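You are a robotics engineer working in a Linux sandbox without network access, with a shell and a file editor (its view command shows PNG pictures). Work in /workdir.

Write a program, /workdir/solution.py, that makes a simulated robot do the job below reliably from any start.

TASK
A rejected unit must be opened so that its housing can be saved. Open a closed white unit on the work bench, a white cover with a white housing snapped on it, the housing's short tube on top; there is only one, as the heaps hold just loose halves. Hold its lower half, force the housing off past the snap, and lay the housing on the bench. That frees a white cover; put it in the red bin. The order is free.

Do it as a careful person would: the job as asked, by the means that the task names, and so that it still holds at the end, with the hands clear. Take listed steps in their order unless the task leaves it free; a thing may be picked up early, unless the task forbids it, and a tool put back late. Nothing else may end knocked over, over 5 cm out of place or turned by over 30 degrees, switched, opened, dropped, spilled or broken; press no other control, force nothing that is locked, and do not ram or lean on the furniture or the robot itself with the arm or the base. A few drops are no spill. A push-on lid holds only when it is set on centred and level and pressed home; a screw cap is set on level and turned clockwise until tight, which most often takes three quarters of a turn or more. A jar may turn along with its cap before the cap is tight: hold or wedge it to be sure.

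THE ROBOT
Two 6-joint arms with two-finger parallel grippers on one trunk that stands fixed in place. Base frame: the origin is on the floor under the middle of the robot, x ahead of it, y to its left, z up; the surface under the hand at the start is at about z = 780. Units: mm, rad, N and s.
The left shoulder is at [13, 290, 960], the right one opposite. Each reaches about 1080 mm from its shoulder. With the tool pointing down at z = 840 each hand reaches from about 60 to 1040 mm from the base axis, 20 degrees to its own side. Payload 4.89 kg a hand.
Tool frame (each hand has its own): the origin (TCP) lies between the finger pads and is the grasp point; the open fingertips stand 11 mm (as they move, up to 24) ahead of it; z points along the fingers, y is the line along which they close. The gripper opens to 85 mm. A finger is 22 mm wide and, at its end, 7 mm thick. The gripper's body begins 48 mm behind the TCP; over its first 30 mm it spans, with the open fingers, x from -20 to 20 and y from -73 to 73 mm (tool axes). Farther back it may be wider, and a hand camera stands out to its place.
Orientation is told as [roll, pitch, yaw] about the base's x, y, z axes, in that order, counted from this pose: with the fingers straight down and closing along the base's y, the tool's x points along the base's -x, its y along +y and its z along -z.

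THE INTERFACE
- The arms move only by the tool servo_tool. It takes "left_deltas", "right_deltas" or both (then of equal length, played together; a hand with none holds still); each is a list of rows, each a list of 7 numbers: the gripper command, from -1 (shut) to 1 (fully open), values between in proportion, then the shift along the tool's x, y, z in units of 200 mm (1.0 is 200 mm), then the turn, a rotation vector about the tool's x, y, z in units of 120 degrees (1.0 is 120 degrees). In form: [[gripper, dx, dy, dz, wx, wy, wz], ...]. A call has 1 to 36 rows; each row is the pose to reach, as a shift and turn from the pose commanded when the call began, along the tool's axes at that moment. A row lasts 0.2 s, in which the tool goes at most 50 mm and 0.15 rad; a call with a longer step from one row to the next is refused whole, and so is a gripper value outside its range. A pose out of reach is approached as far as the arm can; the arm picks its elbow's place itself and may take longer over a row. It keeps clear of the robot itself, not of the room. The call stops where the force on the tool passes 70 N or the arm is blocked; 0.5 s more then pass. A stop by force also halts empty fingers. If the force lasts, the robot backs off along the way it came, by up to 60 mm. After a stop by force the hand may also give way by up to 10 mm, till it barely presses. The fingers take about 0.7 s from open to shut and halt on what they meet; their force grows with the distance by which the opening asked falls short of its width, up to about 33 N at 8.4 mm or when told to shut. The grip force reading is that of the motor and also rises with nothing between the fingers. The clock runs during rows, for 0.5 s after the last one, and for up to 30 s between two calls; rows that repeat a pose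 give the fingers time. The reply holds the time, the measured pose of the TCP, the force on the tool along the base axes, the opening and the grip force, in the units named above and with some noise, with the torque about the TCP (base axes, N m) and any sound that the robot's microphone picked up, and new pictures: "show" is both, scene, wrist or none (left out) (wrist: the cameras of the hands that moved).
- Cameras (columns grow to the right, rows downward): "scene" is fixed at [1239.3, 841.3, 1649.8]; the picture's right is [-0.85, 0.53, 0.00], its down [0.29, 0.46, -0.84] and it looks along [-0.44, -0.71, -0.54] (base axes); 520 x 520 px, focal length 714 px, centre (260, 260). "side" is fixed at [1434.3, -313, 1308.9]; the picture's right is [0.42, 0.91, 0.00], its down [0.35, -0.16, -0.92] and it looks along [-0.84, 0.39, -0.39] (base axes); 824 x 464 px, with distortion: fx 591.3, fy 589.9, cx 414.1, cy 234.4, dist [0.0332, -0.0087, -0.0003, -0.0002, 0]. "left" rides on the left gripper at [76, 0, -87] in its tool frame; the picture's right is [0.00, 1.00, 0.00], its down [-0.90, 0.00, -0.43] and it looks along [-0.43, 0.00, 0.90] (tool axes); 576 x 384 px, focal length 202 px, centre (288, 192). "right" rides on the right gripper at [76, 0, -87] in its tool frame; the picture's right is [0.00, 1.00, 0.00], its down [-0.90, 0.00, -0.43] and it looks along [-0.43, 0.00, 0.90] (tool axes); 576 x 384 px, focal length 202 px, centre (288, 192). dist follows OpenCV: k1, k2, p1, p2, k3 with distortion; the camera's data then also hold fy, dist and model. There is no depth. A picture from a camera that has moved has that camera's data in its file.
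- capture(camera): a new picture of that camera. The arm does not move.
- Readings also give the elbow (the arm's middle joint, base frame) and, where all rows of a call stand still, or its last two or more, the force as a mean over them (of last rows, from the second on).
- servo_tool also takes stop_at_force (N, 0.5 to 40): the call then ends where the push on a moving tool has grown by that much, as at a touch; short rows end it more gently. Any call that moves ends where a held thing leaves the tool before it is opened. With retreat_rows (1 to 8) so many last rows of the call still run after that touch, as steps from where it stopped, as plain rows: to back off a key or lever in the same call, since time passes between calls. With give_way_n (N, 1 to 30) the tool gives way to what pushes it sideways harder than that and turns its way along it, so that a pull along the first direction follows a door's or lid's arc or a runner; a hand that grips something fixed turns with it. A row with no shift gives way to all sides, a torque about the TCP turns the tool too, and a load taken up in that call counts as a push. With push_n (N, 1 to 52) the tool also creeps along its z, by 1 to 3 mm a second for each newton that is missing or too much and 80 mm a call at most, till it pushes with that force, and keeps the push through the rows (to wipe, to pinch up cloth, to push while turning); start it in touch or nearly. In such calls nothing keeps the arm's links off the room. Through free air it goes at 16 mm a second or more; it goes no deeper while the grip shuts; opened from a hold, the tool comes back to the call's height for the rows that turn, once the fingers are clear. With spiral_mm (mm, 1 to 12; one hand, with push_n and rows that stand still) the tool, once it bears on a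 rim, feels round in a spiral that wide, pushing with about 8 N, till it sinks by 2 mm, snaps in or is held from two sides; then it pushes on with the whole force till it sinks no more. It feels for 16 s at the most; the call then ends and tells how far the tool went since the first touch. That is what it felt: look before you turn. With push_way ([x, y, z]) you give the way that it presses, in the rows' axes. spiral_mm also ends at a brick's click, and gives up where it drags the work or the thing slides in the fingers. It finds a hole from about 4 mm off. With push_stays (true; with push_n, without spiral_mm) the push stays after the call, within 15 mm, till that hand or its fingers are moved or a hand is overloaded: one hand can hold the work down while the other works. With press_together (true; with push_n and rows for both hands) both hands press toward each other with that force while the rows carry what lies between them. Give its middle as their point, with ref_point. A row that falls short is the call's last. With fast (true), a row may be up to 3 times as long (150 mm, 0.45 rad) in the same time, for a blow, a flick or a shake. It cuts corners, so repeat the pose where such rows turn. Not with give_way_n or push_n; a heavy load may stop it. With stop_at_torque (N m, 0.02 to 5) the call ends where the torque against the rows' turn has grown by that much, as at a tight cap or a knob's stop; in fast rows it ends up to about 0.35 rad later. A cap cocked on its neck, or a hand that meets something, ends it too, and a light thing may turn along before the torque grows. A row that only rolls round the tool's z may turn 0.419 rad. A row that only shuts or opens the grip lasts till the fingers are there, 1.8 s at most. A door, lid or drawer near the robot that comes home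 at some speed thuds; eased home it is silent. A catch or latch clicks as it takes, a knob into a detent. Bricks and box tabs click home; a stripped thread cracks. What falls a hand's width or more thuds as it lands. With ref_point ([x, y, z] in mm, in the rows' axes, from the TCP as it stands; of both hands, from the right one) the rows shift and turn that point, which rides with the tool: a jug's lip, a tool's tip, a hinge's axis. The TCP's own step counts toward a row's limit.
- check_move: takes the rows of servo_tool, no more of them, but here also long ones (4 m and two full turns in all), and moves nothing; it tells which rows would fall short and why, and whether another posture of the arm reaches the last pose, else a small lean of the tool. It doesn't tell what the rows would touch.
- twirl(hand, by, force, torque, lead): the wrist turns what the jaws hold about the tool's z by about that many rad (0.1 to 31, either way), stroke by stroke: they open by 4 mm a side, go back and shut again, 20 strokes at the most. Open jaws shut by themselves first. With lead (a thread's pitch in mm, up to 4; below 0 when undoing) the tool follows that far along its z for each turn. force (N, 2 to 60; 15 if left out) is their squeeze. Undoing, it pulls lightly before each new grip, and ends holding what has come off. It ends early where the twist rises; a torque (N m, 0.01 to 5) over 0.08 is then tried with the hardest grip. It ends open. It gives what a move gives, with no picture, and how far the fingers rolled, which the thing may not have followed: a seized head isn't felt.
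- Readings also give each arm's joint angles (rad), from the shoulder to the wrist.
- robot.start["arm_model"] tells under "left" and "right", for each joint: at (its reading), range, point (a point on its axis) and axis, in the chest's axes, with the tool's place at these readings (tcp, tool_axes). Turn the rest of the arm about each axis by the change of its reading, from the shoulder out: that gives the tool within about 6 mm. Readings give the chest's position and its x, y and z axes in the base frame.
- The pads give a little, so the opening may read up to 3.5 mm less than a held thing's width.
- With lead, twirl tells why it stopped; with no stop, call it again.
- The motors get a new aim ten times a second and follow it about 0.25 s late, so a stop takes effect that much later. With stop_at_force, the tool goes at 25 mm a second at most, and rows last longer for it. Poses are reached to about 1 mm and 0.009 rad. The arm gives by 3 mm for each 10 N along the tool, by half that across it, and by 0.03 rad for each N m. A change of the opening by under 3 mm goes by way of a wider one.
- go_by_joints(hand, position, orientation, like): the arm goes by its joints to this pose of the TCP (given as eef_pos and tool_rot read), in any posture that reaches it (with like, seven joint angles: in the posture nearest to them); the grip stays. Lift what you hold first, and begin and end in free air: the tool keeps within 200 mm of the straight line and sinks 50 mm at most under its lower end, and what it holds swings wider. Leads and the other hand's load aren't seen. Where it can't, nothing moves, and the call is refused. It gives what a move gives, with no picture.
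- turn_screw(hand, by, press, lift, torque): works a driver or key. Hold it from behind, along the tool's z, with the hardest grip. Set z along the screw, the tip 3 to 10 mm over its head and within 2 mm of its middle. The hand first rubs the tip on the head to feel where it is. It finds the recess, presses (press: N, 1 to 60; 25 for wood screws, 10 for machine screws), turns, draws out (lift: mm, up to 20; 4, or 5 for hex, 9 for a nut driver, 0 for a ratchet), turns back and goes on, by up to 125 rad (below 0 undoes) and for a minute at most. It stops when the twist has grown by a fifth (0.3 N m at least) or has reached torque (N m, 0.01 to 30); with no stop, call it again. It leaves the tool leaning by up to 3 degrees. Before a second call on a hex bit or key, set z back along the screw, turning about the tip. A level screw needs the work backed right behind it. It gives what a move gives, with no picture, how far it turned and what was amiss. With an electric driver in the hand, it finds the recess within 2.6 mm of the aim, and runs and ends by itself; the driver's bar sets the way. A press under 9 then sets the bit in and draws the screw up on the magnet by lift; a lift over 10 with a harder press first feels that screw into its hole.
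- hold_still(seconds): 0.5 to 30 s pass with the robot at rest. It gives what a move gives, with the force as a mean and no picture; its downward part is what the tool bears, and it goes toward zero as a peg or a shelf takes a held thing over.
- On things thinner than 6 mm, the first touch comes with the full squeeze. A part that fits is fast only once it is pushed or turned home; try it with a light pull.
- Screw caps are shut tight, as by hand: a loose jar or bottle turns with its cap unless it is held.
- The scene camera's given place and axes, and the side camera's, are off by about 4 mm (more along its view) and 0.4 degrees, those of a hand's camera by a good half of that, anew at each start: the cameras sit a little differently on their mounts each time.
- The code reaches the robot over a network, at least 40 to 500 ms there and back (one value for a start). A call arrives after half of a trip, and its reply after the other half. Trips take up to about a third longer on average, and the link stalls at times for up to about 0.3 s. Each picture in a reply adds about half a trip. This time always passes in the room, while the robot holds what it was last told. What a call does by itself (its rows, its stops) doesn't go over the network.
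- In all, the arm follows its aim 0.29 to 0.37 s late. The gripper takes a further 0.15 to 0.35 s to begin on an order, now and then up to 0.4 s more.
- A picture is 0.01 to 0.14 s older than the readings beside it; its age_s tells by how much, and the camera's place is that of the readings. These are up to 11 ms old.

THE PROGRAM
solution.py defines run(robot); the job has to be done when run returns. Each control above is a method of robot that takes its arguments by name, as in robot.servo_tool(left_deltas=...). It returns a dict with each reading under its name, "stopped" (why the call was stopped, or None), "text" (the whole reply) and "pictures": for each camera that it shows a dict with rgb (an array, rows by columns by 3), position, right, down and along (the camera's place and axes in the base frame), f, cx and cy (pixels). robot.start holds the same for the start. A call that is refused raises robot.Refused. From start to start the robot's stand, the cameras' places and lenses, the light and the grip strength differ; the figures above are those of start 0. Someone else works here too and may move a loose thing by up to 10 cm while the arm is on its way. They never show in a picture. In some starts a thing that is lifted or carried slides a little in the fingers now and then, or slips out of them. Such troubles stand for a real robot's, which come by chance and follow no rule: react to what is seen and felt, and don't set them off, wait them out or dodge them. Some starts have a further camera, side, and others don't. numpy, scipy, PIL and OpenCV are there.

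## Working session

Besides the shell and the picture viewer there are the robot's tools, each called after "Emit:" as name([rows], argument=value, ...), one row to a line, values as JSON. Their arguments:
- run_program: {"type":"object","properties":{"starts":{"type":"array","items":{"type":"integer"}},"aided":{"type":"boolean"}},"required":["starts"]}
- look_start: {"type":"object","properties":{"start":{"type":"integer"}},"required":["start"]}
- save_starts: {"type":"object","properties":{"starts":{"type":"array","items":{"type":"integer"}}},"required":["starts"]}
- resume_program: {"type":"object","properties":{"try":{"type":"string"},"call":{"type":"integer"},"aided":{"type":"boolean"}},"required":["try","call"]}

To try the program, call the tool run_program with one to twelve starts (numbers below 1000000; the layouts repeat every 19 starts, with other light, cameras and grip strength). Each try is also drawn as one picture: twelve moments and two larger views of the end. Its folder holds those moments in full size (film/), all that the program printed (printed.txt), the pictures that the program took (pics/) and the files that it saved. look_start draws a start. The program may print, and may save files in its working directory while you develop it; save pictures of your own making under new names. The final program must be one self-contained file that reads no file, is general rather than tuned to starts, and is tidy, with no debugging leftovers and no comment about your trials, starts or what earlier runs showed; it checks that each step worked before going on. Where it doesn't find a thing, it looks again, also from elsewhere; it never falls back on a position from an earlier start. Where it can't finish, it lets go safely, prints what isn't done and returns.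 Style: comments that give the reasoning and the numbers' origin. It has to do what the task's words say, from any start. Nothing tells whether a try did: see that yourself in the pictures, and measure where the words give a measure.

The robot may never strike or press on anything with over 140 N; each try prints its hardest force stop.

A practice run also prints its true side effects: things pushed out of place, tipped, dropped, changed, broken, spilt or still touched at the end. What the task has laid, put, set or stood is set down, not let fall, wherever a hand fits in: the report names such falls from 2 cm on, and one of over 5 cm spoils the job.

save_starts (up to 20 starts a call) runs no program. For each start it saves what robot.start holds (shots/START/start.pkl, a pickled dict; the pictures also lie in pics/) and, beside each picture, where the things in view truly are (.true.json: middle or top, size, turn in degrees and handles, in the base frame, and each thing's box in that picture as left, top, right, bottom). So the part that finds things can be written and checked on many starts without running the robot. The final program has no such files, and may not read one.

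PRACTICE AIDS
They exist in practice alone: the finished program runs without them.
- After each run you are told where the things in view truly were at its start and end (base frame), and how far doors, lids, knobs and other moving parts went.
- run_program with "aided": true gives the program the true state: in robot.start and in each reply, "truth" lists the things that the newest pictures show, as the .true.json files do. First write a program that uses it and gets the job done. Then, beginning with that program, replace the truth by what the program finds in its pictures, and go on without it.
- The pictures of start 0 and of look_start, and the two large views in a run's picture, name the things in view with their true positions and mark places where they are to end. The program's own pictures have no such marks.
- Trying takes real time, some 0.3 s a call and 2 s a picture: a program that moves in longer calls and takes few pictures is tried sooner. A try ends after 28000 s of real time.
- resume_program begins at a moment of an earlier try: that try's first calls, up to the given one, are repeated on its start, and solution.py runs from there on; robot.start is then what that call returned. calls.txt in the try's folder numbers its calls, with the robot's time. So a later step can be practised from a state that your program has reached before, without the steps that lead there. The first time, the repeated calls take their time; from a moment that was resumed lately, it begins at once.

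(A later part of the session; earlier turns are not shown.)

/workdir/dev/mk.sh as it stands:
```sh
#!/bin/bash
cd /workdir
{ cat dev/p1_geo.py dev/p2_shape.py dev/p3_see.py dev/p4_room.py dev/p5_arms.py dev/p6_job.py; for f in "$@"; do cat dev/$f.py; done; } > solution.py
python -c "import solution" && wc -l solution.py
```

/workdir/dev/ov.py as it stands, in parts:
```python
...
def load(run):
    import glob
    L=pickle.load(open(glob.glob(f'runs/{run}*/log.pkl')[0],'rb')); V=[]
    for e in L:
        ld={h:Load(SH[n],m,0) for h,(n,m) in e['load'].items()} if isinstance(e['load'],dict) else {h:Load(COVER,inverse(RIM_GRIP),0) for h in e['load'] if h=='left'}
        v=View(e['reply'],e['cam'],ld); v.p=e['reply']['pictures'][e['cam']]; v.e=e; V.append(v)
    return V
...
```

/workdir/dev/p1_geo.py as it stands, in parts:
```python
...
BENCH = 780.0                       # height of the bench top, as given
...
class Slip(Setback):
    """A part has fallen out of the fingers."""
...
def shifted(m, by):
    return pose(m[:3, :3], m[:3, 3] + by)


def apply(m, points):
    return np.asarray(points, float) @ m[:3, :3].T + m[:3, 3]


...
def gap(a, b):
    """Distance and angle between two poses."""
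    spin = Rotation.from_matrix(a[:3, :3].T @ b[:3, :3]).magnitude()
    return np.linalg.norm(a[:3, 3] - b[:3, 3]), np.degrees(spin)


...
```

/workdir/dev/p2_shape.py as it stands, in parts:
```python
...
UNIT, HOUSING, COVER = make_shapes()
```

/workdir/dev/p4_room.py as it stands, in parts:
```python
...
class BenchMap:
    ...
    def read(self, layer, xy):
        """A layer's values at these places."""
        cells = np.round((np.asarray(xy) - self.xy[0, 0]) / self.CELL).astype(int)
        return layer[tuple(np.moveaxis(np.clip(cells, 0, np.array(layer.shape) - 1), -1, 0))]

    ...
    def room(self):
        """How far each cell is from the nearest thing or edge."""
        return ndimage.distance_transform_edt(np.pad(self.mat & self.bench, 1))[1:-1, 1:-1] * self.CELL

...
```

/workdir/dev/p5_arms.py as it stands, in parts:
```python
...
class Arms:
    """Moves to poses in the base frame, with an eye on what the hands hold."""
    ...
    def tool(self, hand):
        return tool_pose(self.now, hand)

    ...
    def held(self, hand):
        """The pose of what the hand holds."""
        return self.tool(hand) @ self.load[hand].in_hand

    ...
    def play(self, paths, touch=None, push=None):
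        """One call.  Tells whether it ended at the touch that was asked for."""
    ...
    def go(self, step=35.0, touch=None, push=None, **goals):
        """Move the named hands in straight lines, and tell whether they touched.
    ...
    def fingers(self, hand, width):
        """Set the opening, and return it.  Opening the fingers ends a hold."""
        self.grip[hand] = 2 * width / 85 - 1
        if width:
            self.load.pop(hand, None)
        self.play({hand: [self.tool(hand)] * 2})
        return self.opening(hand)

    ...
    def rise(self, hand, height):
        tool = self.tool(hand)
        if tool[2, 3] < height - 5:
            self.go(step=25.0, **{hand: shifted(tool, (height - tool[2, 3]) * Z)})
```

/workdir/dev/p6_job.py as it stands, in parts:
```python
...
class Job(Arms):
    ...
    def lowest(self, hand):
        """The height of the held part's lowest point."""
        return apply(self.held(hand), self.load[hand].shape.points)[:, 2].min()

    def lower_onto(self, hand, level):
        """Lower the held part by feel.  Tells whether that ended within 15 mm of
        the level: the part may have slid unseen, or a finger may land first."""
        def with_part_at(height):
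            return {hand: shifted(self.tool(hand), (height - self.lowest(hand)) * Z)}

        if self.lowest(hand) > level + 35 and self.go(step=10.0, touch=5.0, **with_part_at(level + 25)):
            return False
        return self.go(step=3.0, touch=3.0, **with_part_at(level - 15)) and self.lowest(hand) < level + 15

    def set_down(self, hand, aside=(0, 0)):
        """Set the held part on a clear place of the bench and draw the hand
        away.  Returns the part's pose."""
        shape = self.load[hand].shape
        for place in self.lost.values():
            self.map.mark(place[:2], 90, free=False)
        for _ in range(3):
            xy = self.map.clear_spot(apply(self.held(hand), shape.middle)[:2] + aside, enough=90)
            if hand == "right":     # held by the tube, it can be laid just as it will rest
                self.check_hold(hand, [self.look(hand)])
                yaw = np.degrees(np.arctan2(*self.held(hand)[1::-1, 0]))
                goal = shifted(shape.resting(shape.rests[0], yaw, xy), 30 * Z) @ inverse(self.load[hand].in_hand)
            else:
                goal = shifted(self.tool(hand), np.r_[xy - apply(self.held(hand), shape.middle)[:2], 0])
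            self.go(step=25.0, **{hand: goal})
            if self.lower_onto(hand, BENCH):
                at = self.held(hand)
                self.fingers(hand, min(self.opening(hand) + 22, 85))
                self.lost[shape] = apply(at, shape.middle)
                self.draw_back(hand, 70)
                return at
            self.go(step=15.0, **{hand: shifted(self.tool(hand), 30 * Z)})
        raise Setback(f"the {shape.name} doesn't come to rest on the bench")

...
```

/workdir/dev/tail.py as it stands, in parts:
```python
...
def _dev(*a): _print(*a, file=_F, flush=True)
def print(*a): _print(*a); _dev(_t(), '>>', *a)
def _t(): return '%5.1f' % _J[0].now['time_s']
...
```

```bash
cd /workdir; tail -22 runs/017_start20/calls.txt | head -12; grep -n 'lower_onto left' runs/017_start20/dev.txt; cat > dev/rel.py <<'E'

def run(robot):
    job = Job(robot); job.grip['left'] = -1.0
    MODE
    job.play({'left': [job.tool('left')] * 3}); print(job.now['left_mean force'], job.tool('left')[:3, 3])
    job.fingers('left', 76); job.rise('left', BENCH + 150); job.rise('left', BENCH + 200)
E
sed 's/MODE/job.go(left=shifted(job.tool("left"), 2.5 * Z))/' dev/rel.py > dev/rel1.py; dev/mk.sh tail rel1
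```

```text
50 92.4 s capture
51 94.6 s check_move
52 95.8 s servo_tool
53 99.2 s servo_tool
54 99.3 s capture
55 101.2 s servo_tool
56 104.4 s servo_tool
57 107.1 s servo_tool
58 108.7 s servo_tool
59 110.5 s servo_tool
60 112.3 s servo_tool
61 113.9 s servo_tool
24:107.1 lower_onto left True 2.5
1241 solution.py
```

Emit:
resume_program(try="017_start20", call=57)

```text
start 20: the program ran to its end; ended at 114 s after 5 calls; force stops 0; side effects: plastic cover was let fall 3 cm into its place; picture: runs/018_start20/film.png
truly, at the start (base frame, mm): plastic cover middle [591.0, -157.0, 789.0], turned -89.0 degrees; reject bin middle [900.0, 115.0, 842.0], turned -90.0 degrees; spray bottle trigger middle [770.0, -354.0, 1005.0], turned to -0.0 degrees (shut 0.0, open 20.0); plastic housing middle [595.0, -147.0, 814.0], turned -89.0 degrees; spray bottle middle [770.0, -390.0, 915.0], turned -90.0 degrees
truly, at the end (base frame, mm): plastic cover middle [930.0, 105.0, 794.0], turned 82.0 degrees; reject bin middle [900.0, 115.0, 842.0], turned -90.0 degrees; black pawl middle [913.0, 231.0, 785.0], turned -113.0 degrees; black pawl middle [939.0, 234.0, 788.0], turned -164.0 degrees; black pawl middle [939.0, 227.0, 785.0], turned 152.0 degrees; black pawl middle [901.0, 235.0, 786.0], turned -125.0 degrees; black pawl middle [926.0, 229.0, 783.0], turned 125.0 degrees; open plastic bag middle [947.0, 255.0, 794.0]; black pawl middle [895.0, 233.0, 782.0], turned 159.0 degrees; black pawl middle [954.0, 232.0, 785.0], turned 90.0 degrees; black pawl middle [890.0, 245.0, 788.0], turned -120.0 degrees; black pawl middle [969.0, 229.0, 786.0], turned -4.0 degrees; black pawl middle [929.0, 247.0, 786.0], turned 88.0 degrees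; black pawl middle [903.0, 248.0, 782.0], turned 84.0 degrees; black pawl middle [957.0, 250.0, 788.0], turned 99.0 degrees; black pawl middle [914.0, 257.0, 786.0], turned -82.0 degrees
truly, parts that move: spray bottle trigger turns from 0 (shut) to 20 (open) degrees: -0 at the start, -0 to -0 on the way, -0 at the end; ink pad lid turns from 180 (shut) to 0 (open) degrees: -0 at the start, -0 to -0 on the way, -0 at the end; top bench drawer unit drawer slides from 0 (shut) to 455 (open) mm: 0 at the start, 0 to 0 on the way, 0 at the end
[0.01, -0.04, -0.12] [911.1 138.8 842.1]
```

```bash
cd /workdir; sed 's/MODE/job.play({"left": [job.tool("left")] * 6}, push=3.0)/; s/job.play({.left.: \[job.tool(.left.)\] \* 3}); //' dev/rel.py > dev/rel1.py; dev/mk.sh tail rel1
```

```text
1241 solution.py
```

Emit:
resume_program(try="017_start20", call=57)

```text
start 20: the program ran to its end; ended at 113 s after 4 calls; force stops 0; side effects: none; picture: runs/019_start20/film.png
truly, at the start (base frame, mm): plastic cover middle [591.0, -157.0, 789.0], turned -89.0 degrees; reject bin middle [900.0, 115.0, 842.0], turned -90.0 degrees; spray bottle trigger middle [770.0, -354.0, 1005.0], turned to -0.0 degrees (shut 0.0, open 20.0); plastic housing middle [595.0, -147.0, 814.0], turned -89.0 degrees; spray bottle middle [770.0, -390.0, 915.0], turned -90.0 degrees
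truly, at the end (base frame, mm): plastic cover middle [931.0, 107.0, 794.0], turned 84.0 degrees; reject bin middle [900.0, 115.0, 842.0], turned -90.0 degrees; black pawl middle [913.0, 231.0, 785.0], turned -113.0 degrees; black pawl middle [901.0, 235.0, 786.0], turned -125.0 degrees; black pawl middle [939.0, 227.0, 785.0], turned 152.0 degrees; black pawl middle [939.0, 234.0, 788.0], turned -164.0 degrees; black pawl middle [926.0, 229.0, 783.0], turned 125.0 degrees; black pawl middle [895.0, 233.0, 782.0], turned 159.0 degrees; open plastic bag middle [947.0, 255.0, 794.0]; black pawl middle [890.0, 245.0, 788.0], turned -120.0 degrees; black pawl middle [954.0, 232.0, 785.0], turned 90.0 degrees; black pawl middle [969.0, 229.0, 786.0], turned -4.0 degrees; black pawl middle [929.0, 247.0, 786.0], turned 88.0 degrees; black pawl middle [903.0, 248.0, 782.0], turned 84.0 degrees; black pawl middle [957.0, 250.0, 788.0], turned 99.0 degrees; black pawl middle [914.0, 257.0, 786.0], turned -82.0 degrees
truly, parts that move: spray bottle trigger turns from 0 (shut) to 20 (open) degrees: -0 at the start, -0 to -0 on the way, -0 at the end
[0.27, 0.25, 2.59] [910.9 139.7 839.9]
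```

```bash
cd /workdir; python - <<'E'
def sub(s,a,b,new):
    i=s.index(a); j=s.index(b,i) if b else len(s); return s[:i]+new+s[j:]
s=open('dev/p6_job.py').read()
s=sub(s,'    def lower_onto','    def set_down','''    def lower_onto(self, hand, level):
        """Lower the held part by feel, and press it down lightly so that it
        stands when it is let go.  Tells whether that is within 15 mm of the
        level: the part may have slid unseen, or a finger may land first."""
        def with_part_at(height):
            return {hand: shifted(self.tool(hand), (height - self.lowest(hand)) * Z)}

        if self.lowest(hand) > level + 35 and self.go(step=10.0, touch=5.0, **with_part_at(level + 25)):
            return False
        if not self.go(step=3.0, touch=3.0, **with_part_at(level - 15)):
            return False
        self.play({hand: [self.tool(hand)] * 5}, push=3.0)
        return self.lowest(hand) < level + 15

''')
open('dev/p6_job.py','w').write(s)
E
cat > dev/chaos.py <<'E'

def print(*a): _dev(_t(), '>>', *a)
_QUOTA = dict(QUOTA); _rng = np.random.default_rng(); _pl3 = Arms.play; _left = {}
def _chaos(self, paths, touch=None, push=None):
    for h, poses in paths.items():
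        ld = self.load.get(h)
        if ld is None or push or len(paths) > 1 or _QUOTA.get(ld.shape.name, 0) <= 0: continue
        if ld.shape is not COVER and 'left' in self.load and gap(self.tool('left'), self.tool('right'))[0] < 70: continue
        if id(ld) not in _left: _left[id(ld)] = [_rng.uniform(*{'cover': (60, 380), 'unit': (30, 220), 'housing': (20, 170)}[ld.shape.name]), ld]
        last = self.tool(h)
        for k, p in enumerate(poses):
            _left[id(ld)][0] -= gap(last, p)[0]; last = p
            if _left[id(ld)][0] < 0:
                _QUOTA[ld.shape.name] -= 1
                rows = self.rows(h, (list(poses) + [poses[-1]] * 3)[:k + 3])
                for r in rows[k:]: r[0] = 2 * (ld.opening + 8) / 85 - 1
                self.now = self.robot.servo_tool(**{h + '_deltas': rows})
                self.lost[ld.shape] = apply(self.held(h), ld.shape.middle); del self.load[h]
                _dev(_t(), 'DROP', ld.shape.name, self.lost[ld.shape])
                raise Slip('forced')
    return _pl3(self, paths, touch, push)
Arms.play = _chaos
E
sed "s/dict(QUOTA)/dict(cover=6)/" dev/chaos.py > dev/chaos1.py; dev/mk.sh tail chaos1; rm -f dev.txt
cat > dev/sum.sh <<'E'
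#!/bin/bash
for d in $(ls -d runs/$1_* | sort -t t -k3 -n); do echo "== $d $(tail -1 $d/dev.txt)"; grep '>>' $d/dev.txt | sed 's/.*>> //; s/Setback: //; s/there was no room.*/drag/; s/the cover slipped.*/slip/; s/Done: .*/DONE/' | uniq -c | awk '{n=$1; $1=""; printf "%s%s;", $0, (n>1? " x"n : "")}'; echo; done
E
chmod +x dev/sum.sh
```

```text
1261 solution.py
```

Emit:
run_program(starts=[0,1,2,3,4,5,7,8], aided=true)

```text
start 0: the program ran to its end; ended at 187 s after 272 calls; force stops 0; side effects: none; picture: runs/020_start0/film.png
truly, at the start (base frame, mm): plastic cover middle [641.0, -157.0, 789.0], turned -89.0 degrees; reject bin middle [950.0, 115.0, 842.0], turned -90.0 degrees; spray bottle trigger middle [820.0, -354.0, 1005.0], turned to -0.0 degrees (shut 0.0, open 20.0); plastic housing middle [645.0, -147.0, 814.0], turned -89.0 degrees
truly, at the end (base frame, mm): plastic cover middle [680.0, 111.0, 789.0], turned 97.0 degrees; reject bin middle [950.0, 115.0, 842.0], turned -90.0 degrees; plastic housing middle [629.0, -116.0, 797.0], turned -91.0 degrees; spray bottle trigger middle [820.0, -354.0, 1005.0], turned to -0.0 degrees (shut 0.0, open 20.0)
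truly, parts that move: spray bottle trigger turns from 0 (shut) to 20 (open) degrees: -0 at the start, -0 to -0 on the way, -0 at the end; ink pad lid turns from 180 (shut) to 0 (open) degrees: -0 at the start, -0 to -0 on the way, -0 at the end

start 1: the program ran to its end; ended at 215 s after 100 calls; force stops 0; side effects: belt cover was dropped, not set down; plastic cover was let fall 8 cm into its place; picture: runs/020_start1/film.png
truly, at the start (base frame, mm): plastic cover middle [591.0, -157.0, 789.0], turned -89.0 degrees; reject bin middle [900.0, 115.0, 842.0], turned -90.0 degrees; spray bottle trigger middle [770.0, -354.0, 1005.0], turned to -0.0 degrees (shut 0.0, open 20.0); plastic cover middle [805.0, 367.0, 805.0], turned -71.0 degrees; plastic housing middle [595.0, -147.0, 814.0], turned -89.0 degrees
truly, at the end (base frame, mm): plastic cover middle [838.0, 137.0, 794.0], turned -67.0 degrees; reject bin middle [900.0, 115.0, 842.0], turned -90.0 degrees; spray bottle trigger middle [770.0, -354.0, 1005.0], turned to -0.0 degrees (shut 0.0, open 20.0); plastic housing middle [583.0, -114.0, 797.0], turned -89.0 degrees; spray bottle middle [770.0, -390.0, 915.0], turned -90.0 degrees
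truly, parts that move: spray bottle trigger turns from 0 (shut) to 20 (open) degrees: -0 at the start, -0 to -0 on the way, -0 at the end; ink pad lid turns from 180 (shut) to 0 (open) degrees: -0 at the start, -0 to -0 on the way, -0 at the end; top bench drawer unit drawer slides from 0 (shut) to 455 (open) mm: 0 at the start, 0 to 0 on the way, 0 at the end

start 2: the program ran to its end; ended at 232 s after 127 calls; force stops 0; side effects: belt cover was dropped, not set down; plastic cover was let fall 8 cm into its place; picture: runs/020_start2/film.png
truly, at the start (base frame, mm): plastic cover middle [541.0, -157.0, 789.0], turned -89.0 degrees; reject bin middle [850.0, 115.0, 842.0], turned -90.0 degrees; spray bottle trigger middle [720.0, -353.0, 1005.0], turned to -0.0 degrees (shut 0.0, open 20.0); plastic housing middle [545.0, -147.0, 814.0], turned -89.0 degrees; spray bottle middle [720.0, -390.0, 915.0], turned -90.0 degrees
truly, at the end (base frame, mm): plastic cover middle [777.0, 106.0, 793.0], turned -73.0 degrees; reject bin middle [850.0, 115.0, 842.0], turned -90.0 degrees; spray bottle trigger middle [720.0, -353.0, 1005.0], turned to -0.0 degrees (shut 0.0, open 20.0); plastic housing middle [525.0, -207.0, 797.0], turned -80.0 degrees; spray bottle middle [720.0, -390.0, 915.0], turned -90.0 degrees
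truly, parts that move: spray bottle trigger turns from 0 (shut) to 20 (open) degrees: -0 at the start, -0 to -0 on the way, -0 at the end; ink pad lid turns from 180 (shut) to 0 (open) degrees: -0 at the start, -0 to -0 on the way, -0 at the end

start 3: the program ran to its end; ended at 551 s after 269 calls; force stops 0; side effects: cover was pushed out of place; belt cover was dropped, not set down; plastic cover was let fall 6 cm into its place; picture: runs/020_start3/film.png
truly, at the start (base frame, mm): plastic cover middle [641.0, -157.0, 789.0], turned -89.0 degrees; reject bin middle [950.0, 115.0, 842.0], turned -90.0 degrees; spray bottle trigger middle [820.0, -354.0, 1005.0], turned to -0.0 degrees (shut 0.0, open 20.0)
truly, at the end (base frame, mm): plastic cover middle [877.0, 349.0, 807.0], turned 21.0 degrees; reject bin middle [960.0, 135.0, 842.0], turned -101.0 degrees; plastic housing middle [626.0, -118.0, 797.0], turned -91.0 degrees; spray bottle trigger middle [820.0, -354.0, 1005.0], turned to -0.0 degrees (shut 0.0, open 20.0)
truly, parts that move: spray bottle trigger turns from 0 (shut) to 20 (open) degrees: -0 at the start, -0 to -0 on the way, -0 at the end; ink pad lid turns from 180 (shut) to 0 (open) degrees: -0 at the start, -0 to -0 on the way, -0 at the end

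start 4: the program ran to its end; ended at 140 s after 81 calls; force stops 0; side effects: belt cover was dropped, not set down; plastic cover was let fall 9 cm into its place; picture: runs/020_start4/film.png
truly, at the start (base frame, mm): plastic cover middle [591.0, -157.0, 789.0], turned -89.0 degrees; reject bin middle [900.0, 115.0, 842.0], turned -90.0 degrees; spray bottle trigger middle [770.0, -353.0, 1005.0], turned to -0.0 degrees (shut 0.0, open 20.0); plastic housing middle [595.0, -147.0, 814.0], turned -89.0 degrees; spray bottle middle [770.0, -390.0, 915.0], turned -90.0 degrees; ink pad middle [779.0, -250.0, 784.0], turned -90.0 degrees; lot card middle [785.0, -105.0, 781.0], turned -87.0 degrees; empty tape core middle [730.0, 0.0, 785.0], turned -90.0 degrees
truly, at the end (base frame, mm): plastic cover middle [836.0, 125.0, 793.0], turned -78.0 degrees; reject bin middle [900.0, 115.0, 842.0], turned -90.0 degrees; spray bottle trigger middle [770.0, -353.0, 1005.0], turned to -0.0 degrees (shut 0.0, open 20.0); plastic housing middle [580.0, -117.0, 797.0], turned -90.0 degrees; spray bottle middle [770.0, -390.0, 915.0], turned -90.0 degrees
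truly, parts that move: spray bottle trigger turns from 0 (shut) to 20 (open) degrees: -0 at the start, -0 to -0 on the way, -0 at the end; ink pad lid turns from 180 (shut) to 0 (open) degrees: -0 at the start, -0 to -0 on the way, -0 at the end; top bench drawer unit drawer slides from 0 (shut) to 455 (open) mm: 0 at the start, 0 to 0 on the way, 0 at the end

start 5: the program ran to its end; ended at 220 s after 98 calls; force stops 0; side effects: belt cover was dropped, not set down; plastic cover was let fall 8 cm into its place; picture: runs/020_start5/film.png
truly, at the start (base frame, mm): plastic cover middle [541.0, -157.0, 789.0], turned -89.0 degrees; reject bin middle [850.0, 115.0, 842.0], turned -90.0 degrees; spray bottle trigger middle [720.0, -353.0, 1005.0], turned to -0.0 degrees (shut 0.0, open 20.0); plastic housing middle [545.0, -147.0, 814.0], turned -89.0 degrees
truly, at the end (base frame, mm): plastic cover middle [784.0, 121.0, 793.0], turned -80.0 degrees; reject bin middle [850.0, 115.0, 842.0], turned -90.0 degrees; spray bottle trigger middle [720.0, -353.0, 1005.0], turned to -0.0 degrees (shut 0.0, open 20.0); plastic housing middle [529.0, -115.0, 797.0], turned -85.0 degrees; spray bottle middle [720.0, -390.0, 915.0], turned -90.0 degrees
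truly, parts that move: spray bottle trigger turns from 0 (shut) to 20 (open) degrees: -0 at the start, -0 to -0 on the way, -0 at the end; ink pad lid turns from 180 (shut) to 0 (open) degrees: -0 at the start, -0 to -0 on the way, -0 at the end; top bench drawer unit drawer slides from 0 (shut) to 455 (open) mm: 0 at the start, 0 to 0 on the way, 0 at the end

start 7: the program ran to its end; ended at 117 s after 64 calls; force stops 0; side effects: belt cover was dropped, not set down; plastic cover was let fall 10 cm into its place; picture: runs/020_start7/film.png
truly, at the start (base frame, mm): plastic cover middle [591.0, -157.0, 789.0], turned -89.0 degrees; reject bin middle [900.0, 115.0, 842.0], turned -90.0 degrees; spray bottle trigger middle [770.0, -353.0, 1005.0], turned to -0.0 degrees (shut 0.0, open 20.0); plastic housing middle [595.0, -147.0, 814.0], turned -89.0 degrees; spray bottle middle [770.0, -390.0, 915.0], turned -90.0 degrees
truly, at the end (base frame, mm): plastic cover middle [930.0, 128.0, 793.0], turned 162.0 degrees; reject bin middle [900.0, 115.0, 842.0], turned -90.0 degrees; spray bottle trigger middle [770.0, -353.0, 1005.0], turned to -0.0 degrees (shut 0.0, open 20.0); plastic housing middle [577.0, -117.0, 797.0], turned -89.0 degrees; spray bottle middle [770.0, -390.0, 915.0], turned -90.0 degrees
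truly, parts that move: spray bottle trigger turns from 0 (shut) to 20 (open) degrees: -0 at the start, -0 to -0 on the way, -0 at the end; ink pad lid turns from 180 (shut) to 0 (open) degrees: -0 at the start, -0 to -0 on the way, -0 at the end

start 8: the program ran to its end; ended at 172 s after 96 calls; force stops 0; side effects: belt cover was dropped, not set down; plastic cover was let fall 9 cm into its place; picture: runs/020_start8/film.png
truly, at the start (base frame, mm): plastic cover middle [541.0, -157.0, 789.0], turned -89.0 degrees; reject bin middle [850.0, 115.0, 842.0], turned -90.0 degrees; spray bottle trigger middle [720.0, -353.0, 1005.0], turned to -0.0 degrees (shut 0.0, open 20.0); plastic housing middle [545.0, -147.0, 814.0], turned -89.0 degrees; spray bottle middle [720.0, -390.0, 915.0], turned -90.0 degrees; ink pad middle [729.0, -250.0, 784.0], turned -90.0 degrees
truly, at the end (base frame, mm): plastic cover middle [786.0, 134.0, 793.0], turned -81.0 degrees; reject bin middle [850.0, 115.0, 842.0], turned -90.0 degrees; spray bottle trigger middle [720.0, -353.0, 1005.0], turned to -0.0 degrees (shut 0.0, open 20.0); plastic housing middle [525.0, -118.0, 797.0], turned -90.0 degrees; spray bottle middle [720.0, -390.0, 915.0], turned -90.0 degrees
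truly, parts that move: spray bottle trigger turns from 0 (shut) to 20 (open) degrees: -0 at the start, -0 to -0 on the way, -0 at the end; ink pad lid turns from 180 (shut) to 0 (open) degrees: -0 at the start, -0 to -0 on the way, -0 at the end; top bench drawer unit drawer slides from 0 (shut) to 455 (open) mm: 0 at the start, 0 to 0 on the way, 0 at the end
```

```bash
cd /workdir; dev/sum.sh 020
```

```text
== runs/020_start0 time 187.3
 forced; the bin is out of reach x10; Not done: putting the cover in the red bin;
== runs/020_start1 time 214.9
 forced x3; DONE;
== runs/020_start2 time 232.1
 the housing slipped out of the right hand; stopped in row 2 (right hand): the held thing left the tool; the commanded pose is now the measured one; forced x3; DONE;
== runs/020_start3 time 550.7
 forced x3; drag; forced x2; the left hand fell short of its aim x3; the cover is not to be seen x5; Not done: putting the cover in the red bin;
== runs/020_start4 time 139.7
 forced x2; DONE;
== runs/020_start5 time 220.1
 forced x3; DONE;
== runs/020_start7 time 117.1
 forced; DONE;
== runs/020_start8 time 172.4
 forced x2; DONE;
```

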